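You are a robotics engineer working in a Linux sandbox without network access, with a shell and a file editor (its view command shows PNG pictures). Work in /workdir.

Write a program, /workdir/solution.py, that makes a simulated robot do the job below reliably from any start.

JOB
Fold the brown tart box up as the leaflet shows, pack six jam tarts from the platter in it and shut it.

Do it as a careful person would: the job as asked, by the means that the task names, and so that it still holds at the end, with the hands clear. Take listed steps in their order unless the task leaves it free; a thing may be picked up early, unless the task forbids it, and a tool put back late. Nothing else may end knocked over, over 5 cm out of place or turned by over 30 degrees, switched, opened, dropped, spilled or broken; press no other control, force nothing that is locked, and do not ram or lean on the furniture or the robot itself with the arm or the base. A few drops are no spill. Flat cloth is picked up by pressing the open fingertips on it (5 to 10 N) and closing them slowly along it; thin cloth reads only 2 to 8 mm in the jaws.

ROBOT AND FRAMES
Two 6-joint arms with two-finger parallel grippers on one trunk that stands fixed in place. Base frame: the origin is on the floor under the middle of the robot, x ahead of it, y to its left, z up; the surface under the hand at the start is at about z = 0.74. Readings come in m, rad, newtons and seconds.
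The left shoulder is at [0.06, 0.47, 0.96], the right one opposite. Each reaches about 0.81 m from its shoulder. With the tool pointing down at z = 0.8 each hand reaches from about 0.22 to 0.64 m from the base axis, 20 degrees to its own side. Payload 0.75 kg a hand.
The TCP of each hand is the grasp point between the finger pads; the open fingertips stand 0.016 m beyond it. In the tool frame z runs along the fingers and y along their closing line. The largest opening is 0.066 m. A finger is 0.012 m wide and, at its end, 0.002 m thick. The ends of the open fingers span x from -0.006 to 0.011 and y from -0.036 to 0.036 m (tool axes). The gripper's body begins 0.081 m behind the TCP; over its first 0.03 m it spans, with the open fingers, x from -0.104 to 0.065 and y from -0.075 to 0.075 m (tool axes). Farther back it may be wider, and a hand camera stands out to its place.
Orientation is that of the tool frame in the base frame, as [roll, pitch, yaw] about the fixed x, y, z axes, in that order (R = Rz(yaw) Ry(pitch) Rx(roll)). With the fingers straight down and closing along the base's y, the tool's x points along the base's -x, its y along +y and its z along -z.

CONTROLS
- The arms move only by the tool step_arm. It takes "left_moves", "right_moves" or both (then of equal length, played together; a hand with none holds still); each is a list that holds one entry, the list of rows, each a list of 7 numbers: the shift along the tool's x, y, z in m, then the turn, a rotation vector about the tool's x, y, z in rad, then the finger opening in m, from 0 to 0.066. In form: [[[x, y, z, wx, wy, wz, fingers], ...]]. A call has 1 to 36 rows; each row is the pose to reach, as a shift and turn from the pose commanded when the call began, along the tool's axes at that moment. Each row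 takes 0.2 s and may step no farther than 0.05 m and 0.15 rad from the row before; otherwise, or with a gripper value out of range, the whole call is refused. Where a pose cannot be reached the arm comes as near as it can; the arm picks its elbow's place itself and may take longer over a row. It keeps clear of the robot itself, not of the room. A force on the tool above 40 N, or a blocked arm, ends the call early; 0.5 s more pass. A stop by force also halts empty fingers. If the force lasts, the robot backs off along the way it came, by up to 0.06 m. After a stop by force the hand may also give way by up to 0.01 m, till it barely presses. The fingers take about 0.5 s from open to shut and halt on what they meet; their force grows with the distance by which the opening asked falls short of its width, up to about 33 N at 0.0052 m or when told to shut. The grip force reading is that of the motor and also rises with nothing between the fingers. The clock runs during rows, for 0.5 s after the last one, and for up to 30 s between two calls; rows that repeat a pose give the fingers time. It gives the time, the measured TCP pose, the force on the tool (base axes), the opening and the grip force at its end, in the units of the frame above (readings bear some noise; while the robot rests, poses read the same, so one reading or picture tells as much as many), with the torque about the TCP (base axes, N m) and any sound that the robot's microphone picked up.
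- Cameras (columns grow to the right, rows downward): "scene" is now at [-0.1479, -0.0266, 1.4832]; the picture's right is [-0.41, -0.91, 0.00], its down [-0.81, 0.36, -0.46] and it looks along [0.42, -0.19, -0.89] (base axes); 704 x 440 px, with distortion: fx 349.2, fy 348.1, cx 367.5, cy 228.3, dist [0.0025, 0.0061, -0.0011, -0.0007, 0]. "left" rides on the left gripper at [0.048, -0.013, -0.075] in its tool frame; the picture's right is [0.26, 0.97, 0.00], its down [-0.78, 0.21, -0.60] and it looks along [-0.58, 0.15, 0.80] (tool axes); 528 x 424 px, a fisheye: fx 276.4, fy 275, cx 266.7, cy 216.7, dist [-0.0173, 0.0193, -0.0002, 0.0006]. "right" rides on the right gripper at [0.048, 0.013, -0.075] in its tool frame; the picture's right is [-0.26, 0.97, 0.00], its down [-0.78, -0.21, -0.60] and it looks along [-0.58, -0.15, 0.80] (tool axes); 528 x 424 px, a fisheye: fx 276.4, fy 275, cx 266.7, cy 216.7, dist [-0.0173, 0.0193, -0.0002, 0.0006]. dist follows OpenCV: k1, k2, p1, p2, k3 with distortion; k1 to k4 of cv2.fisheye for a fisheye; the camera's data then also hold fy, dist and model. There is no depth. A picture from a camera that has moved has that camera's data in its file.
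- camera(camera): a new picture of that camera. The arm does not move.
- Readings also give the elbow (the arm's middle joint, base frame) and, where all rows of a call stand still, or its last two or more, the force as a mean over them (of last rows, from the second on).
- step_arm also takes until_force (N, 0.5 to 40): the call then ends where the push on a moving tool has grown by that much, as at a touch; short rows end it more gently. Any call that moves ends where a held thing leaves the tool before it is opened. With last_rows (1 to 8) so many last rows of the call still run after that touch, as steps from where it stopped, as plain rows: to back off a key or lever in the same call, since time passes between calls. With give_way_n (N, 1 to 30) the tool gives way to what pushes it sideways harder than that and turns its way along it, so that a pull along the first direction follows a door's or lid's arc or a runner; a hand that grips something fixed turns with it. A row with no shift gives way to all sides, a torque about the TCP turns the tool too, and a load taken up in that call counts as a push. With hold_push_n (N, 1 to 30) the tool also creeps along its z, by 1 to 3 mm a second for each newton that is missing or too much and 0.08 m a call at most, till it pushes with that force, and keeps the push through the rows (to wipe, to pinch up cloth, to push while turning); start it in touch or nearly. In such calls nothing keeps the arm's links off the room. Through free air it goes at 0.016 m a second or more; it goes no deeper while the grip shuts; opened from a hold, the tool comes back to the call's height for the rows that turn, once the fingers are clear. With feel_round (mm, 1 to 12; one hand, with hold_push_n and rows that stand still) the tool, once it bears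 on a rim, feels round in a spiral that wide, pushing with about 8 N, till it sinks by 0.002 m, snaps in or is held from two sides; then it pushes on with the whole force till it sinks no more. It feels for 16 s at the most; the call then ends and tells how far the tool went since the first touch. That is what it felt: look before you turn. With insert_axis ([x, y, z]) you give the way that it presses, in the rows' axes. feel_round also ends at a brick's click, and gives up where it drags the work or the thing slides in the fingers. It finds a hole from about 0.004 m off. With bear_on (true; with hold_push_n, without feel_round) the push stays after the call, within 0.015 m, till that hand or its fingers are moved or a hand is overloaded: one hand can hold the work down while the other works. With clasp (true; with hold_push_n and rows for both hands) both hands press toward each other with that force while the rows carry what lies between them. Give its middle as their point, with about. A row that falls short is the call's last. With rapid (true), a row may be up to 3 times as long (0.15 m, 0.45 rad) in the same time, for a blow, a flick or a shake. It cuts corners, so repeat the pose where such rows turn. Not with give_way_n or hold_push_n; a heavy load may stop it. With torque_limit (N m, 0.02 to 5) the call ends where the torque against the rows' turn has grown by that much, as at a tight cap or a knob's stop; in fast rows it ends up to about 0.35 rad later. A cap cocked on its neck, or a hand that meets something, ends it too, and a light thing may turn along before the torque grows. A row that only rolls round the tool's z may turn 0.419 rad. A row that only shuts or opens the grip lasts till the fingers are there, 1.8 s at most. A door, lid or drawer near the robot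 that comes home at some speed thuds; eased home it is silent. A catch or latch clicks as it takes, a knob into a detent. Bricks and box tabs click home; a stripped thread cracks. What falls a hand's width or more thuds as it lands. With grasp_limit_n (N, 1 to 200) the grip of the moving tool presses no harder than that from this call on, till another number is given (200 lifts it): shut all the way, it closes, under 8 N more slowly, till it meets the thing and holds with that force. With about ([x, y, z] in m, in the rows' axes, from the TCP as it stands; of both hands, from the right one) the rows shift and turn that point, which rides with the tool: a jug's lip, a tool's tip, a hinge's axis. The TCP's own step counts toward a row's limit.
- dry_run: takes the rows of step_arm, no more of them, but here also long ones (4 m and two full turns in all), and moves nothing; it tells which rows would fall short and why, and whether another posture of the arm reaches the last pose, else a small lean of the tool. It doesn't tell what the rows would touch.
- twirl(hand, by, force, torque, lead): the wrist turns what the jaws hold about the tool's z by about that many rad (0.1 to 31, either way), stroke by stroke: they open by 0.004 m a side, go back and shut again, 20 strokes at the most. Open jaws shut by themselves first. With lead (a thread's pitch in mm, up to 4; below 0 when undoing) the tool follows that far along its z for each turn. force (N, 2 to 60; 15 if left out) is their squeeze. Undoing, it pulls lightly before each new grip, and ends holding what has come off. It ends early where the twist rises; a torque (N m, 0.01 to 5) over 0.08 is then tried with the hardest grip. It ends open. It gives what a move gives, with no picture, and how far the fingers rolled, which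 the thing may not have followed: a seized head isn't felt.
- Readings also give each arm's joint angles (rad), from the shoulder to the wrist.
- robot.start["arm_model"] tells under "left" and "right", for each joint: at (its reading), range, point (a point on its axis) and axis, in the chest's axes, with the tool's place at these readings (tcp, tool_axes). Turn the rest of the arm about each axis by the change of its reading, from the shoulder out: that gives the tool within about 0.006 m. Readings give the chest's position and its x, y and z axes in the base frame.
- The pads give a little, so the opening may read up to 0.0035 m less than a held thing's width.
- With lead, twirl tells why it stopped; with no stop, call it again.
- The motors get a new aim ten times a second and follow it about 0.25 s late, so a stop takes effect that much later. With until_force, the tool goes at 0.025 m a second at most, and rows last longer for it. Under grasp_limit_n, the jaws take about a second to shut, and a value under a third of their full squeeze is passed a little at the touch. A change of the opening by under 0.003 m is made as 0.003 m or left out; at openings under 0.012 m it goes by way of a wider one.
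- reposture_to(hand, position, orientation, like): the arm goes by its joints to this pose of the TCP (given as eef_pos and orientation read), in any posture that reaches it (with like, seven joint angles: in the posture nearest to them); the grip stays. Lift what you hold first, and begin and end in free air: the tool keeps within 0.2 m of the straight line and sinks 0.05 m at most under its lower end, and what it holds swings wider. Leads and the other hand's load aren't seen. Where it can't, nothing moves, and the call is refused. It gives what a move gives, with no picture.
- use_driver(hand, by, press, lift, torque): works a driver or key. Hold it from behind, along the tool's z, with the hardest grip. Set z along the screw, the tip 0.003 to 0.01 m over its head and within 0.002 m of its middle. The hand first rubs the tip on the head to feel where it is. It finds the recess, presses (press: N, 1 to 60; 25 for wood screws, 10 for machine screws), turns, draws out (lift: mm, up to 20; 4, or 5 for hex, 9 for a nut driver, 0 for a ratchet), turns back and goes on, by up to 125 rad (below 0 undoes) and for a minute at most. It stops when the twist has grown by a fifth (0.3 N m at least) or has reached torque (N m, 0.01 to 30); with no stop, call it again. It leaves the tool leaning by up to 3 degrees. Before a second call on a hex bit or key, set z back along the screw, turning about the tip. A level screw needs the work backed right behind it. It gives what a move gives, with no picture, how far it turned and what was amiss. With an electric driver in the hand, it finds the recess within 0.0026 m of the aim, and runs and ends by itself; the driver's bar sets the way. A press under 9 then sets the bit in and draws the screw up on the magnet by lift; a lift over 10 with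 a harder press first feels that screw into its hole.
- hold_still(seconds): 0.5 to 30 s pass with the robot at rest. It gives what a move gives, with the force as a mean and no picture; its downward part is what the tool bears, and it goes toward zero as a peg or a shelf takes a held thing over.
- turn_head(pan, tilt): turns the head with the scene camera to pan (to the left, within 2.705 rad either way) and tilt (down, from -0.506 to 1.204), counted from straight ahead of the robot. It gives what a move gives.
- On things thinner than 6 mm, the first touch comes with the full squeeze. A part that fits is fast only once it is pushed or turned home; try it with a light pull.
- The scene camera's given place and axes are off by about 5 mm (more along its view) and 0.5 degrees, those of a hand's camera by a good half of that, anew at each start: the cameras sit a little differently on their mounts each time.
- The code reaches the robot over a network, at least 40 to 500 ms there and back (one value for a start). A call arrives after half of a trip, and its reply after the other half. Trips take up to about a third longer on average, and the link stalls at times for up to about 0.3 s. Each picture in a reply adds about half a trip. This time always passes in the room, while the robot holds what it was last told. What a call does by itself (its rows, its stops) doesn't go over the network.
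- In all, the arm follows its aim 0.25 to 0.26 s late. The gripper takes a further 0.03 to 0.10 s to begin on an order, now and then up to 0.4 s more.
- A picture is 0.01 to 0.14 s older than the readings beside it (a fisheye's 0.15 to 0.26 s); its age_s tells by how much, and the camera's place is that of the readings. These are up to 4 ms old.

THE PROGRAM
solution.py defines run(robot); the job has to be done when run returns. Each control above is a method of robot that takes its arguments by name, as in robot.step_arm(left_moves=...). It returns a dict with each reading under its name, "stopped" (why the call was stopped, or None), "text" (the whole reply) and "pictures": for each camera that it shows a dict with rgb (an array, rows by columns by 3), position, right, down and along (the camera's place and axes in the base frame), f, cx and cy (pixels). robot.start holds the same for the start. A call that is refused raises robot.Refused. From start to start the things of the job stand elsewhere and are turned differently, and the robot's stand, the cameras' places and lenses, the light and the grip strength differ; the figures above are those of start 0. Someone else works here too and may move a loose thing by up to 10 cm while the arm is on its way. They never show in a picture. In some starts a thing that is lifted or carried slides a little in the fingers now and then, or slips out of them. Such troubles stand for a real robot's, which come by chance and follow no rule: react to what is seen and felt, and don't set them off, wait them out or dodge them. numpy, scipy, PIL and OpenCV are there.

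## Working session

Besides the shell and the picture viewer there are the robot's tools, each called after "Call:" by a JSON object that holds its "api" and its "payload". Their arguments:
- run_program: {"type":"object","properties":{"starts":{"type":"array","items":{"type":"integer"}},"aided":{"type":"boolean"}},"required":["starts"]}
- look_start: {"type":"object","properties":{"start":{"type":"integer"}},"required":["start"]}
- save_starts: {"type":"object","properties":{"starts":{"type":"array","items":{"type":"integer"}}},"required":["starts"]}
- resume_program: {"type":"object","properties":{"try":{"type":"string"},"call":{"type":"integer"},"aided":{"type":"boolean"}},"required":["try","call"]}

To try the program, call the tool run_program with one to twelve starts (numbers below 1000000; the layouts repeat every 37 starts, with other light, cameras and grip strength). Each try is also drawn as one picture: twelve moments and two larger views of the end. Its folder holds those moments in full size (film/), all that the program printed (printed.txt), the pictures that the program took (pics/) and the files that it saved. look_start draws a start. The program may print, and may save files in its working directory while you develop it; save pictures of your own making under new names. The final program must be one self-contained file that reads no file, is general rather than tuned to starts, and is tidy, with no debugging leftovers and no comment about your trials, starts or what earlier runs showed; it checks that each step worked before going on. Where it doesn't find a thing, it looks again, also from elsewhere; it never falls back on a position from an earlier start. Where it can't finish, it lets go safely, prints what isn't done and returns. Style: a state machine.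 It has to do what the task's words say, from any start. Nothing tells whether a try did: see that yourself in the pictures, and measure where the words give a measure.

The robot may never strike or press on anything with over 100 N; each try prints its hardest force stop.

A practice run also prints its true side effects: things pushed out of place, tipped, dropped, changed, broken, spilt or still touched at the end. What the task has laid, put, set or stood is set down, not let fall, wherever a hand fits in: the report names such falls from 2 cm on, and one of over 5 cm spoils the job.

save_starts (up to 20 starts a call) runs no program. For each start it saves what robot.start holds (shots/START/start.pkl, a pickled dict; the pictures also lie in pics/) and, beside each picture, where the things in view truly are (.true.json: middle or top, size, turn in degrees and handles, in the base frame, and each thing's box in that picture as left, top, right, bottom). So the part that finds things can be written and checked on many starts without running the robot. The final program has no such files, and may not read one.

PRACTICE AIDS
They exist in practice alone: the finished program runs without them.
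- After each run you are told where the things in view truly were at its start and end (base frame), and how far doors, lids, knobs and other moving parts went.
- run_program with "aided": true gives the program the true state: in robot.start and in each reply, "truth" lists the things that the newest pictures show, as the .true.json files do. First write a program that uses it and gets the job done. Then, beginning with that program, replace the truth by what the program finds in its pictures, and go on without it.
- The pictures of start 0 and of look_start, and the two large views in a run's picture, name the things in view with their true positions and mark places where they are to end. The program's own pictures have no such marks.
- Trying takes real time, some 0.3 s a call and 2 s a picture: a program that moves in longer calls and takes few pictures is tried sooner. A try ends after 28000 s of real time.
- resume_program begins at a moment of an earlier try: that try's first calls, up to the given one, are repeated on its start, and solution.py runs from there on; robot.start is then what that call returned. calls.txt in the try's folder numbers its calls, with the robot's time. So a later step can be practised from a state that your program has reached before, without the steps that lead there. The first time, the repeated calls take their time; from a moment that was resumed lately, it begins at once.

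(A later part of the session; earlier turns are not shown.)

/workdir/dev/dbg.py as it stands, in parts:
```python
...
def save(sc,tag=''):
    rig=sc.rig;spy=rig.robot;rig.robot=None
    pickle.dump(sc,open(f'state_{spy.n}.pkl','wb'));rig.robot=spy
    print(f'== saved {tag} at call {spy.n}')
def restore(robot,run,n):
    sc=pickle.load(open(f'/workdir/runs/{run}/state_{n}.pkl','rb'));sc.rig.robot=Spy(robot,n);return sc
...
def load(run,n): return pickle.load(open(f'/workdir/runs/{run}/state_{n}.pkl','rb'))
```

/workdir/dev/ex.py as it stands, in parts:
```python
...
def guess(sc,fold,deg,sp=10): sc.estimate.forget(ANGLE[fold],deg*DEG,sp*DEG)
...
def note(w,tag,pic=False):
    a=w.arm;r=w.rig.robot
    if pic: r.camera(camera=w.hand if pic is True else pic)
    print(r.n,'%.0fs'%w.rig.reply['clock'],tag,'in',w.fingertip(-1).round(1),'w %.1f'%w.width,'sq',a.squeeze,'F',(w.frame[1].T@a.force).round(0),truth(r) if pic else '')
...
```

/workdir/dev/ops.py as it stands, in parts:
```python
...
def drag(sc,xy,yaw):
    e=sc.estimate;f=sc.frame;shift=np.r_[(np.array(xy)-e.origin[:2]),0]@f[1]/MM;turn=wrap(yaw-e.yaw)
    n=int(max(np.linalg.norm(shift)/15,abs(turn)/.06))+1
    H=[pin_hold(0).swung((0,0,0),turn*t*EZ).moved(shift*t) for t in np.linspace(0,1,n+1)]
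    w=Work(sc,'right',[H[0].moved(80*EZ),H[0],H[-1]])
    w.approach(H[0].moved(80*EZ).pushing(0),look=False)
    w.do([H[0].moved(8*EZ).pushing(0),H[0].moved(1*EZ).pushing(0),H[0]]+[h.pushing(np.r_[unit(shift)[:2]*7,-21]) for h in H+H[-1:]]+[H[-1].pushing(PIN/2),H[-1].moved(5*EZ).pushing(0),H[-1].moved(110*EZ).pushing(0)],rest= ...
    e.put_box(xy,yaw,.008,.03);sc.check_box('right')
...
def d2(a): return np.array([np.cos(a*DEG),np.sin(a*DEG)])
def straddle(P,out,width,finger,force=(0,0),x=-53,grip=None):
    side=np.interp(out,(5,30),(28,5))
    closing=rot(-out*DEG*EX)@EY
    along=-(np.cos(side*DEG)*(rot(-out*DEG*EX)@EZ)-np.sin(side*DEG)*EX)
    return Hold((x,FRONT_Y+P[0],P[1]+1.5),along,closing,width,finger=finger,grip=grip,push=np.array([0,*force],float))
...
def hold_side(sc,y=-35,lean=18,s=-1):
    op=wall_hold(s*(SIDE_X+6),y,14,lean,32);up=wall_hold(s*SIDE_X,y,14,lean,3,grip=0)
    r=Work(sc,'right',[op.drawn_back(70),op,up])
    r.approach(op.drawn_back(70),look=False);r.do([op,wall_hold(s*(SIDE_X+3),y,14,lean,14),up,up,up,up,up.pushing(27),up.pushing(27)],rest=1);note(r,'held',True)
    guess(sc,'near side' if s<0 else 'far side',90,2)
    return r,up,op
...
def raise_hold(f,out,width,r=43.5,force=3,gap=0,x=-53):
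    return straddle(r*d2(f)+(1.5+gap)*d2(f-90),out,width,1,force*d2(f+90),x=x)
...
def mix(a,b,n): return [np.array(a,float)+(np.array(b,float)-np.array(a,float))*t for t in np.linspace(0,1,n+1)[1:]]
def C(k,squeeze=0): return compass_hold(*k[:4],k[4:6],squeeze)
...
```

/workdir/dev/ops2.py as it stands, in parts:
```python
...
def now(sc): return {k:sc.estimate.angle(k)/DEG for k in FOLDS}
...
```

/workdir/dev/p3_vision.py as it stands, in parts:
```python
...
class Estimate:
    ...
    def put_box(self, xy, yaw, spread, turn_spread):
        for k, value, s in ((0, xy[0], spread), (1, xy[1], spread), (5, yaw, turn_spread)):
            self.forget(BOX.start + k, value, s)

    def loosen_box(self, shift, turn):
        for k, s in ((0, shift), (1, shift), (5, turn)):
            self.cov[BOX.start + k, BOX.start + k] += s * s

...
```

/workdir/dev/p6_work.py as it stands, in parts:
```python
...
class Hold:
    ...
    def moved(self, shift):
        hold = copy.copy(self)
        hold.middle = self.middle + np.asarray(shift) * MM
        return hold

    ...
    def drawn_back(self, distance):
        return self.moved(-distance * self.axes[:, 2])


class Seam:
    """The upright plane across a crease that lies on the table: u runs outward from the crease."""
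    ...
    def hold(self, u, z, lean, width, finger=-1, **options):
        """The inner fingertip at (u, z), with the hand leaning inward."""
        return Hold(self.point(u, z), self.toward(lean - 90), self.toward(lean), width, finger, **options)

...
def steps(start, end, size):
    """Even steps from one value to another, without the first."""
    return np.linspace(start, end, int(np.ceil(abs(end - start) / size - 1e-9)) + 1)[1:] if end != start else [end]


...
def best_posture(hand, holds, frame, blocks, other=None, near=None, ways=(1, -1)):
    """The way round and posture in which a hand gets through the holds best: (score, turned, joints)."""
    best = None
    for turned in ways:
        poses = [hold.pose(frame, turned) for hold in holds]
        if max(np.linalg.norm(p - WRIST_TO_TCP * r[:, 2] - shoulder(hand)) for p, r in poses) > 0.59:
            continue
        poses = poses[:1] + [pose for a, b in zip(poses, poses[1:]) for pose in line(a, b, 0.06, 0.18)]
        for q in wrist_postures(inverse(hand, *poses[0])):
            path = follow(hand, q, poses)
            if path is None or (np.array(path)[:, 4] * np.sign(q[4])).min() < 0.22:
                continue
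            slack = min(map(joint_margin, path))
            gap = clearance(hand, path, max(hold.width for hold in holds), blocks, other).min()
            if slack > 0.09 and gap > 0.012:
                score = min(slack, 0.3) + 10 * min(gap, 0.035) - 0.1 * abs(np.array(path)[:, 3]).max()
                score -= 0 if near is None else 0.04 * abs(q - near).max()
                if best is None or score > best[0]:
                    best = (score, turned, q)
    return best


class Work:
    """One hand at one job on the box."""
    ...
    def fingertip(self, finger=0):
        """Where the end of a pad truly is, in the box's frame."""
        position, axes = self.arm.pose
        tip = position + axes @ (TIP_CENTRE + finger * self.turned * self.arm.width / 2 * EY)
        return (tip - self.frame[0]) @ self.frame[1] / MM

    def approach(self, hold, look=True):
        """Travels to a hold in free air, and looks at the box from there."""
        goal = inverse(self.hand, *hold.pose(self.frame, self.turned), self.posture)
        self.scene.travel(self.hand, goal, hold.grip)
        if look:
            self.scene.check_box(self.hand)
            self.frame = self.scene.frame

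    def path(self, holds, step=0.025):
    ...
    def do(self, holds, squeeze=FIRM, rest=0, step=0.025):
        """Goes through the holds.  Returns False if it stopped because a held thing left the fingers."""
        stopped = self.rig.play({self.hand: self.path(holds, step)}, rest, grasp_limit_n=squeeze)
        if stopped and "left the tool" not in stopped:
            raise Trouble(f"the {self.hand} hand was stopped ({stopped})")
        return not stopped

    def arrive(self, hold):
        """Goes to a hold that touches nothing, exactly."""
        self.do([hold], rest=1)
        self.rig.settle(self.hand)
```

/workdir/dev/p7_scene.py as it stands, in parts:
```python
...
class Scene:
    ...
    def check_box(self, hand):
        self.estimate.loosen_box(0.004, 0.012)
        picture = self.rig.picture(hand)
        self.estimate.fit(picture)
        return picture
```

Call:
{"api": "resume_program", "payload": {"try": "091_start3", "call": 226, "aided": true}}

```text
start 3: the program ran to its end; ended at 398 s after 19 calls; force stops 0; side effects: none; picture: runs/092_start3/film.png
truly, at the start (base frame, m): brown tart box middle [0.439, -0.214, 0.742], turned 173.0 degrees; jam tart middle [0.573, 0.11, 0.761], turned 18.0 degrees; brown tart box inside top [0.438, -0.215, 0.743], turned 173.0 degrees; jam tart middle [0.577, 0.196, 0.761], turned 42.0 degrees; jam tart middle [0.566, 0.018, 0.761], turned 32.0 degrees; jam tart middle [0.491, 0.204, 0.761], turned 78.0 degrees; jam tart middle [0.486, 0.11, 0.761], turned 1.0 degrees; jam tart middle [0.483, 0.027, 0.761], turned 43.0 degrees; brown tart box front wall middle [0.454, -0.091, 0.742], turned to -0.1 degrees (shut 90.0, open 0.0); brown tart box right front ear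 middle [0.338, -0.074, 0.742], turned to 0.0 degrees (shut 90.0, open 0.0); brown tart box wall top middle [0.458, -0.067, 0.742], turned to -0.0 degrees (shut 90.0, open 0.0); brown tart box right side middle [0.321, -0.198, 0.742], turned to 0.0 degrees (shut 90.0, open 0.0); brown tart box inner wall middle [0.461, -0.042, 0.742], turned to -0.0 degrees (shut 90.0, open 0.0); brown tart box left front ear middle [0.572, -0.104, 0.742], turned to 0.0 degrees (shut 90.0, open 0.0); brown tart box left side middle [0.556, -0.229, 0.742], turned to 0.0 degrees (shut 90.0, open 0.0); platter middle [0.529, 0.111, 0.745], turned -3.0 degrees
truly, at the end (base frame, m): brown tart box middle [0.414, -0.279, 0.741], turned 176.0 degrees; jam tart middle [0.574, 0.114, 0.761], turned 17.0 degrees; brown tart box inside top [0.414, -0.281, 0.743], turned 176.0 degrees; jam tart middle [0.579, 0.2, 0.761], turned 41.0 degrees; jam tart middle [0.565, 0.023, 0.761], turned 31.0 degrees; jam tart middle [0.493, 0.209, 0.761], turned 77.0 degrees; jam tart middle [0.487, 0.116, 0.761], turned 1.0 degrees; jam tart middle [0.483, 0.033, 0.761], turned 43.0 degrees; brown tart box inner wall middle [0.424, -0.122, 0.77], turned to 59.0 degrees (shut 90.0, open 0.0); brown tart box wall top middle [0.424, -0.132, 0.749], turned to 3.4 degrees (shut 90.0, open 0.0); brown tart box front wall middle [0.422, -0.156, 0.745], turned to 9.0 degrees (shut 90.0, open 0.0); brown tart box right front ear middle [0.342, -0.165, 0.769], turned to 66.9 degrees (shut 90.0, open 0.0); brown tart box left front ear middle [0.5, -0.176, 0.77], turned to 67.4 degrees (shut 90.0, open 0.0); brown tart box right side middle [0.311, -0.272, 0.762], turned to 73.1 degrees (shut 90.0, open 0.0); brown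 tart box left side middle [0.517, -0.286, 0.762], turned to 71.4 degrees (shut 90.0, open 0.0); platter middle [0.53, 0.117, 0.745], turned -4.0 degrees
truly, parts that move: brown tart box front wall turns from 90 (shut) to 0 (open) degrees: -0.1 at the start, -0.1 to 57 on the way, 9 at the end; brown tart box right front ear turns from 90 (shut) to 0 (open) degrees: 0 at the start, 0 to 77.3 on the way, 66.9 at the end; brown tart box wall top turns from 90 (shut) to 0 (open) degrees: -0 at the start, -0 to 19.8 on the way, 3.4 at the end; brown tart box right side turns from 90 (shut) to 0 (open) degrees: 0 at the start, 0 to 83.4 on the way, 73.1 at the end; brown tart box inner wall turns from 90 (shut) to 0 (open) degrees: -0 at the start, -0 to 111.7 on the way, 59 at the end; brown tart box left front ear turns from 90 (shut) to 0 (open) degrees: 0 at the start, 0 to 76 on the way, 67.4 at the end; brown tart box left side turns from 90 (shut) to 0 (open) degrees: 0 at the start, 0 to 77.6 on the way, 71.4 at the end; brown tart box right back ear turns from 90 (shut) to 0 (open) degrees: 91.1 at the start, 89.9 to 91.1 on the way, 89.9 at the end
   look 229 0.59 [ 416.56 -256.75] -4.1 {'front': 20.6, 'back': 31.1, 'lid': -7.5, 'far side': 76.8, 'far front ear': 67.0, 'far back ear': 87.5, 'near side': 73.0, 'near front ear': 65.8, 'near back ear': 90.1} | far side=71.4 near side=73.1 far back ear=88.2 near back ear=90.0 far front ear=66.9 back=25.7 front=21.1 near front ear=63.3 top=0.3 box=[0.414, -0.262] -5.0 tilt 0
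== saved  at call 229
   look 231 0.65 [ 413.68 -253.56] -3.8 {'front': 20.8, 'back': 31.1, 'lid': -7.5, 'far side': 76.7, 'far front ear': 67.1, 'far back ear': 87.5, 'near side': 73.0, 'near front ear': 65.7, 'near back ear': 90.1} | top=0.3 front=21.1 near front ear=63.3 far front ear=66.9 near side=73.1 far side=71.4 near back ear=90.0 box=[0.414, -0.262] -5.0 tilt 0
237 386s start in [-10.7 133.   15.9] w 59.7 sq 0.1 F [-3. -5.  2.] top=0.3 front=21.1 near front ear=63.3 far front ear=66.9 near side=73.1 far side=71.4 near back ear=90.0 box=[0.414, -0.262] -5.0 tilt 0
239 388s bent in [-11.  136.1  20.5] w 28.3 sq 2.4 F [2. 5. 0.] inner=8.0 top=7.1 front=19.4 near front ear=63.3 far front ear=66.8 near side=73.1 far side=71.4 near back ear=90.0 box=[0.412, -0.275] -5.0 tilt 0
   ! 240 step_arm ['stopped in row 6 (right hand): the held thing left the tool; the commanded pose is now the measured one']
241 391s pinned in [-10.4 142.2  12.4] w 13.5 sq 7.7 F [-0.  0.  3.] inner=52.0 top=12.6 front=0.3 near front ear=63.3 far front ear=66.8 near side=73.1 far side=71.4 near back ear=90.0 box=[0.412, -0.275] -5.0 tilt 0
243 394s most in [-12.  139.7   5.8] w 3.5 sq 0.1 F [-1. -0. 23.] inner=111.7 top=19.8 near front ear=67.7 far front ear=67.7 near side=73.1 far side=71.4 near back ear=89.9 box=[0.414, -0.273] -4.0 tilt 0
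   look 245 0.59 [ 414.04 -270.96] -3.0 {'front': 8.9, 'top': 52.1, 'inner': 2.8, 'back': 30.9, 'lid': -7.4, 'far side': 76.7, 'far front ear': 67.1, 'far back ear': 87.4, 'near side': 73.1, 'near front ear': 65.8, 'near back ear': 90.1} | inner=59.0 top=3.4 front=9.0 near front ear=66.9 far front ear=67.4 near side=73.1 far side=71.4 box=[0.414, -0.279] -4.0 tilt 0
== saved  at call 245
```

```bash
cd /workdir; cat >> dev/ops2.py <<'E'
def crease_top(sc,x=-10,out=12,most=48,inset=14):
    seam=Seam(x,FRONT_Y,EY)
    def H(f,lean,w,gap=0,push=0,grip=None):
        p=(43-inset)*d2(f)+(2+gap)*d2(f+90)
        return seam.hold(p[0],p[1]+1.5,lean,w,push=push,grip=grip)
    def span():
        rel=(now(sc)['front']+out)*DEG
        return (48.1+inset)*np.cos(rel)+3*np.sin(rel)
    def first(gap): return H(now(sc)['front'],-out,min(66,span()+9),gap)
    w=Work(sc,'right',[first(0).drawn_back(55),first(0),H(0,0,13),H(0,most,4)])
    w.approach(first(0).drawn_back(55));f=now(sc)['front'];w.arrive(first(1));note(w,'start %.1f'%span(),True)
    s=span()
    w.do([H(f,-out,s-1)]*2+[H(f*(1-t),-out*(1-t),s-1-6*t,push=10*t) for t in np.linspace(0,1,7)[1:]]+[H(0,0,s-7,push=PIN)]*2,7,rest=1);note(w,'pinned',True)
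    held=w.width
    w.do([H(0,a,held-a*.1,push=PIN,grip=held-10) for a in steps(0,20,4)],6,rest=1);note(w,'rolled',True);held=w.width
    w.do([H(0,20*(1-t),held+(17-held)*t,push=PIN) for t in np.linspace(0,1,9)[1:]],rest=1);note(w,'closed',True)
    w.do([H(0,a,np.interp(a,(0,most),(17,8)),push=PIN) for a in steps(0,most,5)],rest=1);note(w,'most',True)
    w.do([H(0,a,np.interp(a,(0,most),(34,8)),push=PIN) for a in steps(most,0,7)]+[H(0,0,38,push=PIN/2),H(0,0,44,4),H(0,0,44,90)],rest=1)
    guess(sc,'front',10,5);guess(sc,'top',65,15);guess(sc,'inner',5,12);sc.estimate.loosen_box(.006,.02);sc.check_box('right')
E
cat > solution.py <<'E'
import sys;sys.path.insert(0,'/workdir/dev')
from ops2 import *
def run(robot):
    sc=restore(robot,'092_start3',229);r=sc.rig.robot;e=sc.estimate
    crease_top(sc);save(sc)
E
```

```text
(no output)
```

Call:
{"api": "resume_program", "payload": {"try": "092_start3", "call": 229, "aided": true}}

```text
start 3: the program ran to its end; ended at 397 s after 14 calls; force stops 0; side effects: none; picture: runs/093_start3/film.png
truly, at the start (base frame, m): brown tart box middle [0.439, -0.214, 0.742], turned 173.0 degrees; jam tart middle [0.573, 0.11, 0.761], turned 18.0 degrees; brown tart box inside top [0.438, -0.215, 0.743], turned 173.0 degrees; jam tart middle [0.577, 0.196, 0.761], turned 42.0 degrees; jam tart middle [0.566, 0.018, 0.761], turned 32.0 degrees; jam tart middle [0.491, 0.204, 0.761], turned 78.0 degrees; jam tart middle [0.486, 0.11, 0.761], turned 1.0 degrees; jam tart middle [0.483, 0.027, 0.761], turned 43.0 degrees; brown tart box front wall middle [0.454, -0.091, 0.742], turned to -0.1 degrees (shut 90.0, open 0.0); brown tart box right front ear middle [0.338, -0.074, 0.742], turned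 to 0.0 degrees (shut 90.0, open 0.0); brown tart box wall top middle [0.458, -0.067, 0.742], turned to -0.0 degrees (shut 90.0, open 0.0); brown tart box right side middle [0.321, -0.198, 0.742], turned to 0.0 degrees (shut 90.0, open 0.0); brown tart box inner wall middle [0.461, -0.042, 0.742], turned to -0.0 degrees (shut 90.0, open 0.0); brown tart box left front ear middle [0.572, -0.104, 0.742], turned to 0.0 degrees (shut 90.0, open 0.0); brown tart box left side middle [0.556, -0.229, 0.742], turned to 0.0 degrees (shut 90.0, open 0.0); platter middle [0.529, 0.111, 0.745], turned -3.0 degrees
truly, at the end (base frame, m): brown tart box middle [0.412, -0.269, 0.741], turned 175.0 degrees; jam tart middle [0.574, 0.114, 0.761], turned 17.0 degrees; brown tart box inside top [0.412, -0.271, 0.743], turned 175.0 degrees; jam tart middle [0.579, 0.2, 0.761], turned 41.0 degrees; jam tart middle [0.565, 0.023, 0.761], turned 31.0 degrees; jam tart middle [0.493, 0.209, 0.761], turned 77.0 degrees; jam tart middle [0.487, 0.116, 0.761], turned 1.0 degrees; jam tart middle [0.483, 0.033, 0.761], turned 43.0 degrees; brown tart box inner wall middle [0.424, -0.12, 0.776], turned to 1.4 degrees (shut 90.0, open 0.0); brown tart box wall top middle [0.423, -0.125, 0.752], turned to 69.2 degrees (shut 90.0, open 0.0); brown tart box front wall middle [0.422, -0.146, 0.745], turned to 8.8 degrees (shut 90.0, open 0.0); brown tart box right front ear middle [0.342, -0.154, 0.769], turned to 67.0 degrees (shut 90.0, open 0.0); brown tart box left front ear middle [0.5, -0.167, 0.77], turned to 67.4 degrees (shut 90.0, open 0.0); brown tart box right side middle [0.309, -0.261, 0.762], turned to 72.8 degrees (shut 90.0, open 0.0); brown tart box left side middle [0.515,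 -0.277, 0.762], turned to 71.4 degrees (shut 90.0, open 0.0); platter middle [0.53, 0.117, 0.745], turned -4.0 degrees
truly, parts that move: brown tart box front wall turns from 90 (shut) to 0 (open) degrees: -0.1 at the start, -0.1 to 21.1 on the way, 8.8 at the end; brown tart box right front ear turns from 90 (shut) to 0 (open) degrees: 0 at the start, 0 to 81.1 on the way, 67 at the end; brown tart box wall top turns from 90 (shut) to 0 (open) degrees: -0 at the start, -0 to 130.4 on the way, 69.2 at the end; brown tart box right side turns from 90 (shut) to 0 (open) degrees: 0 at the start, 0 to 73.3 on the way, 72.8 at the end; brown tart box inner wall turns from 90 (shut) to 0 (open) degrees: -0 at the start, -0 to 13.6 on the way, 1.4 at the end; brown tart box left front ear turns from 90 (shut) to 0 (open) degrees: 0 at the start, 0 to 81.1 on the way, 67.4 at the end; brown tart box left side turns from 90 (shut) to 0 (open) degrees: 0 at the start, 0 to 71.4 on the way, 71.4 at the end; brown tart box right back ear turns from 90 (shut) to 0 (open) degrees: 90 at the start, 90 to 90 on the way, 90 at the end
   look 231 0.66 [ 413.72 -253.41] -3.8 {'front': 20.8, 'back': 31.1, 'lid': -7.5, 'far side': 76.7, 'far front ear': 67.1, 'far back ear': 87.4, 'near side': 73.0, 'near front ear': 65.7, 'near back ear': 90.1} | top=0.3 front=21.1 near front ear=63.3 far front ear=66.9 near side=73.1 far side=71.4 box=[0.414, -0.262] -5.0 tilt 0
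233 381s start 53.8 in [-10.6 127.7  14.7] w 62.5 sq 0.2 F [-0.  2.  6.] top=0.3 front=21.1 near front ear=63.3 far front ear=66.9 near side=73.1 far side=71.4 box=[0.414, -0.262] -5.0 tilt 0
235 384s pinned in [ -9.6 131.1   3.5] w 47.8 sq 1.7 F [ 2.  4. 17.] inner=13.4 top=30.8 near front ear=63.3 far front ear=66.9 near side=73.1 far side=71.4 box=[0.414, -0.262] -5.0 tilt 0
237 387s rolled in [ -9.4 131.8   3.9] w 40.0 sq 3.5 F [ 1.  0. 19.] inner=13.6 top=59.7 near front ear=63.3 far front ear=66.9 near side=73.1 far side=71.4 near back ear=90.0 box=[0.414, -0.262] -5.0 tilt 0
239 390s closed in [ -8.9 131.9   3.6] w 17.7 sq 1.6 F [-0.  1. 18.] inner=9.2 top=73.9 near front ear=63.3 far front ear=66.9 near side=73.1 far side=71.4 near back ear=90.0 box=[0.414, -0.262] -5.0 tilt 0
241 393s most in [ -9.3 136.1   5. ] w 7.3 sq 0.0 F [ 3.  5. 16.] inner=4.2 top=130.4 near front ear=81.1 far front ear=81.1 near side=72.8 far side=71.4 near back ear=90.0 box=[0.414, -0.262] -5.0 tilt 0
   look 243 0.63 [ 412.   -260.11] -3.9 {'front': 8.5, 'top': 65.0, 'inner': 5.0, 'back': 31.0, 'lid': -7.4, 'far side': 76.7, 'far front ear': 67.1, 'far back ear': 87.4, 'near side': 73.0, 'near front ear': 65.8, 'near back ear': 90.1} | inner=1.4 top=69.2 front=8.8 near front ear=67.0 far front ear=67.4 near side=72.8 far side=71.4 box=[0.412, -0.269] -5.0 tilt 0
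== saved  at call 243
```

```bash
cd /workdir; cat >> dev/ops2.py <<'E'
def front_raise(sc):
    f=now(sc)['front']
    R=[raise_hold(a,np.interp(a,(50,90),(42,38)),40,r=np.interp(a,(50,90),(43.5,39))) for a in steps(max(f,14),88,7)]
    first=raise_hold(14,42,40,force=0).moved((0,24,10))
    K=[(8,38,40,40,2,1),(18,20,40,44,0,8),(7,12,30,36,0,7),(1.5,11,28,24,0,5),(1.5,11,0,9.8,0,5)]
    plan=[first.moved(50*EZ),first]+R[::3]+[C(k) for k in K]
    held=hold_side(sc)
    w=Work(sc,'left',plan)
    w.approach(first.moved(50*EZ));w.arrive(first);note(w,'start',True)
    w.do([raise_hold(14,42,40,force=0).moved((0,12,1))]+R[:4],10,rest=1);note(w,'42',True)
    w.do(R[4:],10,rest=1);note(w,'raised',True);save(sc)
    return held,w
E
cat > solution.py <<'E'
import sys;sys.path.insert(0,'/workdir/dev')
from ops2 import *
def run(robot):
    sc=restore(robot,'093_start3',243);r=sc.rig.robot;e=sc.estimate
    drag(sc,(.402,-.19),-3*DEG);save(sc)
    held,w=front_raise(sc)
    a,b,c=(8,38,40,40,2,1),(12,22,40,44,0,5),(7,12,30,36,0,7)
    w.do([C(a)]+[C(k) for k in mix(a,b,4)],rest=1);note(w,'roof',True);save(sc)
    w.do([C(k) for k in ([[18,20,40,44,0,8]]*2+[[8,20,40,44,0,8]]*2)*2],rest=1);note(w,'wiggle',True);save(sc)
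    w.do([C(k) for k in mix([12,20,40,44,0,8],c,5)],rest=1);note(w,'down',True);save(sc)
    d,f,g=(1.5,11,28,24,0,5),(1.5,11,14,16,0,5),(1.5,11,0,9.8,0,5)
    w.do([C(k) for k in mix(c,d,4)],rest=1);note(w,'24',True)
    w.do([C(k) for k in mix(d,f,3)],rest=1);note(w,'16',True)
    w.do([C(k) for k in mix(f,g,3)]+[C(g,1)]*3,rest=1);note(w,'shut',True);note(w,'scene','scene');save(sc)
E
```

```text
(no output)
```

Call:
{"api": "resume_program", "payload": {"try": "093_start3", "call": 243, "aided": true}}

```text
start 3: the program crashed; ended at 412 s after 6 calls; force stops 0; side effects: tart box right side is still touched; picture: runs/094_start3/film.png
truly, at the start (base frame, m): brown tart box middle [0.439, -0.214, 0.742], turned 173.0 degrees; jam tart middle [0.573, 0.11, 0.761], turned 18.0 degrees; brown tart box inside top [0.438, -0.215, 0.743], turned 173.0 degrees; jam tart middle [0.577, 0.196, 0.761], turned 42.0 degrees; jam tart middle [0.566, 0.018, 0.761], turned 32.0 degrees; jam tart middle [0.491, 0.204, 0.761], turned 78.0 degrees; jam tart middle [0.486, 0.11, 0.761], turned 1.0 degrees; jam tart middle [0.483, 0.027, 0.761], turned 43.0 degrees; brown tart box front wall middle [0.454, -0.091, 0.742], turned to -0.1 degrees (shut 90.0, open 0.0); brown tart box right front ear middle [0.338, -0.074, 0.742], turned to 0.0 degrees (shut 90.0, open 0.0); brown tart box wall top middle [0.458, -0.067, 0.742], turned to -0.0 degrees (shut 90.0, open 0.0); brown tart box right side middle [0.321, -0.198, 0.742], turned to 0.0 degrees (shut 90.0, open 0.0); brown tart box inner wall middle [0.461, -0.042, 0.742], turned to -0.0 degrees (shut 90.0, open 0.0); brown tart box left front ear middle [0.572, -0.104, 0.742], turned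 to 0.0 degrees (shut 90.0, open 0.0); brown tart box left side middle [0.556, -0.229, 0.742], turned to 0.0 degrees (shut 90.0, open 0.0); platter middle [0.529, 0.111, 0.745], turned -3.0 degrees
truly, at the end (base frame, m): brown tart box middle [0.404, -0.203, 0.741], turned 175.0 degrees; jam tart middle [0.574, 0.114, 0.761], turned 17.0 degrees; brown tart box inside top [0.404, -0.205, 0.743], turned 175.0 degrees; jam tart middle [0.579, 0.2, 0.761], turned 41.0 degrees; jam tart middle [0.565, 0.023, 0.761], turned 31.0 degrees; jam tart middle [0.493, 0.209, 0.761], turned 77.0 degrees; jam tart middle [0.487, 0.116, 0.761], turned 1.0 degrees; jam tart middle [0.483, 0.033, 0.761], turned 43.0 degrees; brown tart box right side middle [0.308, -0.195, 0.763], turned to 89.4 degrees (shut 90.0, open 0.0); brown tart box back wall middle [0.394, -0.324, 0.751], turned to 24.8 degrees (shut 90.0, open 0.0); brown tart box right front ear middle [0.342, -0.089, 0.763], turned to 66.6 degrees (shut 90.0, open 0.0); brown tart box left back ear middle [0.476, -0.309, 0.77], turned to 88.2 degrees (shut 90.0, open 0.0); brown tart box front wall middle [0.414, -0.081, 0.744], turned to 7.4 degrees (shut 90.0, open 0.0); brown tart box right lid wing middle [0.277, -0.426, 0.798], turned to 0.0 degrees (shut 90.0, open 0.0); brown tart box left side middle [0.507, -0.212, 0.762], turned to 71.4 degrees (shut 90.0, open 0.0); brown tart box wall top middle [0.416, -0.059, 0.75], turned to 68.9 degrees (shut 90.0, open 0.0)
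truly, parts that move: brown tart box front wall turns from 90 (shut) to 0 (open) degrees: -0.1 at the start, -0.1 to 21.1 on the way, 7.4 at the end; brown tart box right front ear turns from 90 (shut) to 0 (open) degrees: 0 at the start, 0 to 81.1 on the way, 66.6 at the end; brown tart box wall top turns from 90 (shut) to 0 (open) degrees: -0 at the start, -0 to 130.4 on the way, 68.9 at the end; brown tart box right side turns from 90 (shut) to 0 (open) degrees: 0 at the start, 0 to 89.4 on the way, 89.4 at the end; brown tart box inner wall turns from 90 (shut) to 0 (open) degrees: -0 at the start, -0 to 13.6 on the way, 1.4 at the end; brown tart box left front ear turns from 90 (shut) to 0 (open) degrees: 0 at the start, 0 to 81.1 on the way, 67.2 at the end; brown tart box left side turns from 90 (shut) to 0 (open) degrees: 0 at the start, 0 to 71.4 on the way, 71.4 at the end; brown tart box right back ear turns from 90 (shut) to 0 (open) degrees: 90 at the start, 90 to 90 on the way, 90 at the end
   look 246 0.48 [ 402. -190.] -3.0 {'front': 8.5, 'top': 65.0, 'inner': 5.0, 'back': 31.0, 'lid': -7.4, 'far side': 76.7, 'far front ear': 67.1, 'far back ear': 87.4, 'near side': 73.0, 'near front ear': 65.8, 'near back ear': 90.1} | near side=72.7 far side=71.4 near back ear=90.0 near front ear=66.7 far back ear=88.2 far front ear=67.2 back=24.9 front=9.7 box=[0.409, -0.205] -3.0 tilt 0
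== saved  at call 246
249 411s held in [-97.3 -34.2  16.8] w 1.8 sq 33.1 F [-4. -5. 25.] near side=89.4 near back ear=90.0 back=24.8 near front ear=66.6 far back ear=88.2 front=7.4 far side=71.4 box=[0.404, -0.203] -5.0 tilt 0
Traceback (most recent call last):
  File "solution.py", line 6, in run
    held,w=front_raise(sc)
           ~~~~~~~~~~~^^^^
  File "/workdir/dev/ops2.py", line 242, in front_raise
    w=Work(sc,'left',plan)
  File "/workdir/dev/p6_work.py", line 103, in __init__
    raise Trouble(f"the {hand} hand can't work where the box stands")
lib.Trouble: the left hand can't work where the box stands
```

```bash
cd /workdir/dev; cat > /tmp/t.py <<'E'
import sys;sys.path.insert(0,'/workdir/dev')
from ops2 import *
sc=load('094_start3',246)
f=8.5
R=[raise_hold(a,np.interp(a,(50,90),(42,38)),40,r=np.interp(a,(50,90),(43.5,39))) for a in steps(max(f,14),88,7)]
first=raise_hold(14,42,40,force=0).moved((0,24,10))
K=[(8,38,40,40,2,1),(18,20,40,44,0,8),(7,12,30,36,0,7),(1.5,11,28,24,0,5),(1.5,11,0,9.8,0,5)]
plan=[first.moved(50*EZ),first]+R[::3]+[C(k) for k in K]
why('left',plan,sc.frame,sc.obstacles)
why('left',plan[:2],sc.frame,sc.obstacles)
why('left',plan[2:],sc.frame,sc.obstacles)
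E
python /tmp/t.py
```

```text
left 1 reach 0.588 q4 0.41..1.15 margin [1.82 0.06 0.38 1.85 1.04 1.7 ] gaps [ 65.4   64.82 114.32 161.65 102.16 126.52  83.77  72.29] 
left 1 reach 0.588 q4 -1.15..-0.41 margin [ 1.82  0.06  0.38 -0.59  0.68 -0.25] gaps [ 65.4   64.82 114.32 161.65 102.16 126.52  83.77  72.29] 
left -1 reach 0.585 q4 0.40..1.13 margin [ 1.81  0.07  0.42  1.82  1.06 -0.28] gaps [ -7.88  71.51 154.56 194.71 139.73 127.4   85.92  69.35] 
left -1 reach 0.585 q4 -1.13..-0.40 margin [ 1.81  0.07  0.42 -0.59  0.7   1.68] gaps [ -7.88  71.51 154.56 194.71 139.73 127.4   85.92  69.35] 
left 1 reach 0.462 q4 0.42..0.47 margin [2.16 0.48 1.3  1.85 1.72 2.89] gaps [108.05  68.04 114.32 161.65 105.6  126.52  83.77  73.88] 
left 1 reach 0.462 q4 -0.47..-0.42 margin [ 2.16  0.48  1.3   0.9   1.36 -0.25] gaps [108.05  68.04 114.32 161.65 105.6  126.52  83.77  73.88] 
left -1 reach 0.457 q4 0.41..0.45 margin [ 2.14  0.49  1.33  1.82  1.74 -0.28] gaps [ 47.36  73.39 154.56 194.71 140.44 127.4   85.92  72.3 ] 
left -1 reach 0.457 q4 -0.45..-0.41 margin [2.14 0.49 1.33 0.93 1.38 2.86] gaps [ 47.36  73.39 154.56 194.71 140.44 127.4   85.92  72.3 ] 
left 1 reach 0.588 q4 0.41..1.15 margin [1.82 0.06 0.38 1.94 1.04 1.7 ] gaps [ 65.4   64.82 121.   176.11 102.16 143.8   89.84  72.29] 
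left 1 reach 0.588 q4 -1.15..-0.41 margin [ 1.82  0.06  0.38 -0.59  0.68 -1.44] gaps [ 65.4   64.82 121.   176.11 102.16 143.8   89.84  72.29] 
left -1 reach 0.585 q4 0.40..1.13 margin [ 1.81  0.07  0.42  1.91  1.06 -1.46] gaps [ -7.88  71.51 163.22 205.83 139.73 144.6   91.03  69.35] 
left -1 reach 0.585 q4 -1.13..-0.40 margin [ 1.81  0.07  0.42 -0.59  0.7   1.68] gaps [ -7.88  71.51 163.22 205.83 139.73 144.6   91.03  69.35] 
```

View /workdir/runs/094_start3/o246_loc.png

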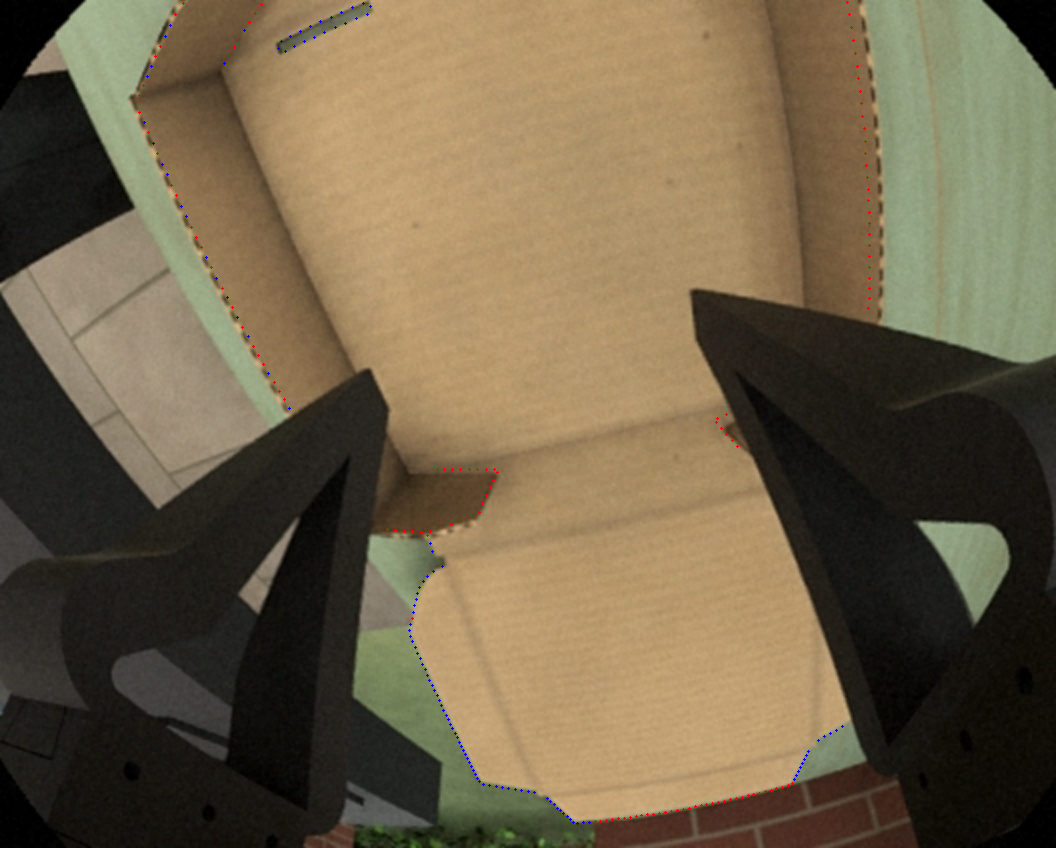

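```bash
cd /workdir; sed -i 's/(1.5,11,28,24,0,5),(1.5,11,0,9.8,0,5)\]/(1.5,11,28,24,0,5),(1.5,11,4,9.8,0,5)]/' dev/ops2.py
cat > solution.py <<'E'
import sys;sys.path.insert(0,'/workdir/dev')
from ops2 import *
def run(robot):
    sc=restore(robot,'094_start3',246);r=sc.rig.robot;e=sc.estimate
    e.put_box((.408,-.197),-2*DEG,.006,.02);sc.check_box('right')
    held,w=front_raise(sc)
    a,b,c=(8,38,40,40,2,1),(12,22,40,44,0,5),(7,12,30,36,0,7)
    w.do([C(a)]+[C(k) for k in mix(a,b,4)],rest=1);note(w,'roof',True);save(sc)
    w.do([C(k) for k in ([[18,20,40,44,0,8]]*2+[[8,20,40,44,0,8]]*2)*2],rest=1);note(w,'wiggle',True);save(sc)
    w.do([C(k) for k in mix([12,20,40,44,0,8],c,5)],rest=1);note(w,'down',True);save(sc)
    d,f,g=(1.5,11,28,24,0,5),(1.5,11,14,16,0,5),(1.5,11,4,9.8,0,5)
    w.do([C(k) for k in mix(c,d,4)],rest=1);note(w,'24',True)
    w.do([C(k) for k in mix(d,f,3)],rest=1);note(w,'16',True)
    w.do([C(k) for k in mix(f,g,3)]+[C(g,1)]*3,rest=1);note(w,'shut',True);note(w,'scene','scene');save(sc)
E
sed -i 's/if slack > 0.09 and gap > 0.012/if slack > 0.03 and gap > 0.012/; s/for p, r in poses) > 0.59:/for p, r in poses) > 0.597:/' dev/p6_work.py
```

```text
(no output)
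```

Call:
{"api": "resume_program", "payload": {"try": "094_start3", "call": 246, "aided": true}}

```text
start 3: the program ran to its end; ended at 444 s after 27 calls; force stops 0; side effects: tart box inner is still touched; tart box right side is still touched; tart box right front ear is still touched; picture: runs/095_start3/film.png
truly, at the start (base frame, m): brown tart box middle [0.439, -0.214, 0.742], turned 173.0 degrees; jam tart middle [0.573, 0.11, 0.761], turned 18.0 degrees; brown tart box inside top [0.438, -0.215, 0.743], turned 173.0 degrees; jam tart middle [0.577, 0.196, 0.761], turned 42.0 degrees; jam tart middle [0.566, 0.018, 0.761], turned 32.0 degrees; jam tart middle [0.491, 0.204, 0.761], turned 78.0 degrees; jam tart middle [0.486, 0.11, 0.761], turned 1.0 degrees; jam tart middle [0.483, 0.027, 0.761], turned 43.0 degrees; brown tart box front wall middle [0.454, -0.091, 0.742], turned to -0.1 degrees (shut 90.0, open 0.0); brown tart box right front ear middle [0.338, -0.074, 0.742], turned to 0.0 degrees (shut 90.0, open 0.0); brown tart box wall top middle [0.458, -0.067, 0.742], turned to -0.0 degrees (shut 90.0, open 0.0); brown tart box right side middle [0.321, -0.198, 0.742], turned to 0.0 degrees (shut 90.0, open 0.0); brown tart box inner wall middle [0.461, -0.042, 0.742], turned to -0.0 degrees (shut 90.0, open 0.0); brown tart box left front ear middle [0.572, -0.104, 0.742], turned to 0.0 degrees (shut 90.0, open 0.0); brown tart box left side middle [0.556, -0.229, 0.742], turned to 0.0 degrees (shut 90.0, open 0.0); platter middle [0.529, 0.111, 0.745], turned -3.0 degrees
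truly, at the end (base frame, m): brown tart box middle [0.413, -0.197, 0.742], turned 177.0 degrees; jam tart middle [0.574, 0.114, 0.761], turned 17.0 degrees; brown tart box inside top [0.413, -0.199, 0.743], turned 177.0 degrees; jam tart middle [0.579, 0.2, 0.761], turned 41.0 degrees; jam tart middle [0.565, 0.023, 0.761], turned 31.0 degrees; jam tart middle [0.493, 0.209, 0.761], turned 77.0 degrees; jam tart middle [0.487, 0.116, 0.761], turned 1.0 degrees; jam tart middle [0.483, 0.033, 0.761], turned 43.0 degrees; brown tart box right front ear middle [0.348, -0.097, 0.764], turned to 93.7 degrees (shut 90.0, open 0.0); brown tart box right side middle [0.316, -0.192, 0.763], turned to 87.3 degrees (shut 90.0, open 0.0); brown tart box right back ear middle [0.335, -0.291, 0.764], turned to 90.0 degrees (shut 90.0, open 0.0); brown tart box inner wall middle [0.419, -0.078, 0.753], turned to 7.8 degrees (shut 90.0, open 0.0); brown tart box front wall middle [0.419, -0.074, 0.741], turned to -0.0 degrees (shut 90.0, open 0.0); brown tart box wall top middle [0.42, -0.056, 0.743], turned to 149.1 degrees (shut 90.0, open 0.0); brown tart box back wall middle [0.407, -0.318, 0.751], turned to 25.4 degrees (shut 90.0, open 0.0); brown tart box right lid wing middle [0.293, -0.423, 0.799], turned to 0.0 degrees (shut 90.0, open 0.0)
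truly, parts that move: brown tart box front wall turns from 90 (shut) to 0 (open) degrees: -0.1 at the start, -0.1 to 24.3 on the way, -0 at the end; brown tart box right front ear turns from 90 (shut) to 0 (open) degrees: 0 at the start, 0 to 96.7 on the way, 93.7 at the end; brown tart box wall top turns from 90 (shut) to 0 (open) degrees: -0 at the start, -0 to 155.1 on the way, 149.1 at the end; brown tart box right side turns from 90 (shut) to 0 (open) degrees: 0 at the start, 0 to 89.8 on the way, 87.3 at the end; brown tart box inner wall turns from 90 (shut) to 0 (open) degrees: -0 at the start, -0 to 7.8 on the way, 7.8 at the end; brown tart box left front ear turns from 90 (shut) to 0 (open) degrees: 0 at the start, 0 to 96 on the way, 93.6 at the end; brown tart box left side turns from 90 (shut) to 0 (open) degrees: 0 at the start, 0 to 71.4 on the way, 71.4 at the end; brown tart box right back ear turns from 90 (shut) to 0 (open) degrees: 90 at the start, 90 to 90 on the way, 90 at the end
look 252 0.65 [ 413.12 -197.04] -3.8 {'front': 8.8, 'top': 90.0, 'inner': 18.4, 'back': 30.1, 'lid': -6.6, 'far side': 76.7, 'far front ear': 67.1, 'far back ear': 87.4, 'near side': 92.2, 'near front ear': 65.8, 'near back ear': 90.1} | near side=89.3 near back ear=90.0 inner=1.3 near front ear=66.6 top=69.0 front=7.5 back=25.3 far front ear=67.1 box=[0.412, -0.2] -4.0 tilt 0
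256 420s start in [-53.2 138.6  47.1] w 40.0 sq 0.0 F [-2.  3.  2.] near side=89.3 near back ear=90.0 inner=1.3 top=69.0 near front ear=66.7 front=7.5 back=25.3 far front ear=67.1 box=[0.413, -0.2] -4.0 tilt 0
258 422s 42 in [-49.8 105.8  58.6] w 40.3 sq 0.8 F [ 0.  3. -3.] near front ear=67.1 inner=1.7 near side=88.1 near back ear=90.0 top=90.7 front=10.8 back=25.3 far front ear=67.1 box=[0.413, -0.199] -4.0 tilt 0
260 425s raised in [-50.7  73.2  68. ] w 40.3 sq 0.7 F [-4.  8.  2.] near front ear=80.6 near side=88.6 near back ear=90.0 inner=4.7 top=115.2 front=24.3 back=25.3 far front ear=91.0 box=[0.413, -0.199] -4.0 tilt 0
== saved  at call 260
262 427s roof in [-51.1  81.7  51.5] w 42.5 sq 0.1 F [-1.  0.  5.] near front ear=84.9 near side=89.3 near back ear=90.0 inner=6.7 top=134.4 back=25.3 far front ear=84.9 box=[0.413, -0.199] -4.0 tilt 0
== saved  at call 262
264 430s wiggle in [-51.5  83.2  41.9] w 43.0 sq 0.2 F [-4.  7.  5.] near front ear=91.6 near side=89.3 near back ear=90.0 inner=5.7 top=147.3 back=25.3 far front ear=91.3 box=[0.413, -0.199] -4.0 tilt 0
== saved  at call 264
266 433s down in [-50.8  79.5  31.2] w 36.5 sq 2.6 F [-5.  9.  8.] near front ear=96.7 near side=89.6 near back ear=90.0 inner=5.7 top=155.1 back=25.3 far front ear=96.0 box=[0.413, -0.199] -4.0 tilt 0
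== saved  at call 266
268 435s 24 in [-50.7  79.5  30. ] w 25.3 sq 2.4 F [-3.  4.  8.] near front ear=96.1 near side=89.8 near back ear=90.0 inner=5.5 top=154.2 back=25.3 far front ear=95.4 box=[0.413, -0.199] -4.0 tilt 0
270 437s 16 in [-52.3  78.7  27.4] w 16.0 sq 0.7 F [-0.  1.  7.] near front ear=95.5 near side=89.8 near back ear=90.0 inner=5.5 top=153.3 back=25.3 far front ear=94.9 box=[0.413, -0.199] -4.0 tilt 0
272 444s shut in [-54.6  82.9  28.3] w 2.5 sq 32.7 F [ 2. -4.  8.] near front ear=93.9 near side=87.3 near back ear=90.0 inner=7.8 top=149.3 back=25.4 box=[0.413, -0.197] -3.0 tilt 0
273 444s scene in [-54.6  82.9  28.3] w 2.5 sq 32.7 F [ 2. -4.  8.] near front ear=93.8 near side=87.3 near back ear=90.0 inner=7.8 top=149.2 back=25.4 box=[0.413, -0.197] -3.0 tilt 0
== saved  at call 273
```

```bash
cd /workdir; cat >> dev/ops2.py <<'E'
def front_raise(sc):
    def RH(a): return raise_hold(a,np.interp(a,(50,90),(44,38)),40,r=np.interp(a,(10,50,90),(40,40,39)))
    R=[RH(a) for a in steps(8,88,7)]
    low=lambda u,z,push=0: straddle((u,z-1.5),44,40,1,(0,-push))
    first=low(68,12)
    K=[(8,38,40,40,2,1),(18,20,40,44,0,8),(7,12,30,36,0,7),(1.5,11,28,24,0,5),(1.5,11,4,9.8,0,5)]
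    plan=[first.moved(50*EZ),first]+R[::3]+[C(k) for k in K]
    held=hold_side(sc)
    w=Work(sc,'left',plan)
    w.approach(first.moved(50*EZ));w.arrive(low(62,6));note(w,'start',True)
    w.do([low(56,2.5,3),low(48,2.5,3),low(40,2.5,3),low(40,2.5,3)],10,rest=1);note(w,'under %s'%w.fingertip(1).round(1),True)
    w.do(R[:4],10,rest=1);note(w,'36',True)
    w.do(R[4:],10,rest=1);note(w,'raised',True);save(sc)
    return held,w
E
sed -i "s/e.put_box((.408,-.197),-2\*DEG,.006,.02);sc.check_box('right')/e.put_box((.408,-.197),-2*DEG,.006,.02);guess(sc,'top',69,2);guess(sc,'inner',2,2);sc.check_box('right')/" solution.py
```

```text
(no output)
```

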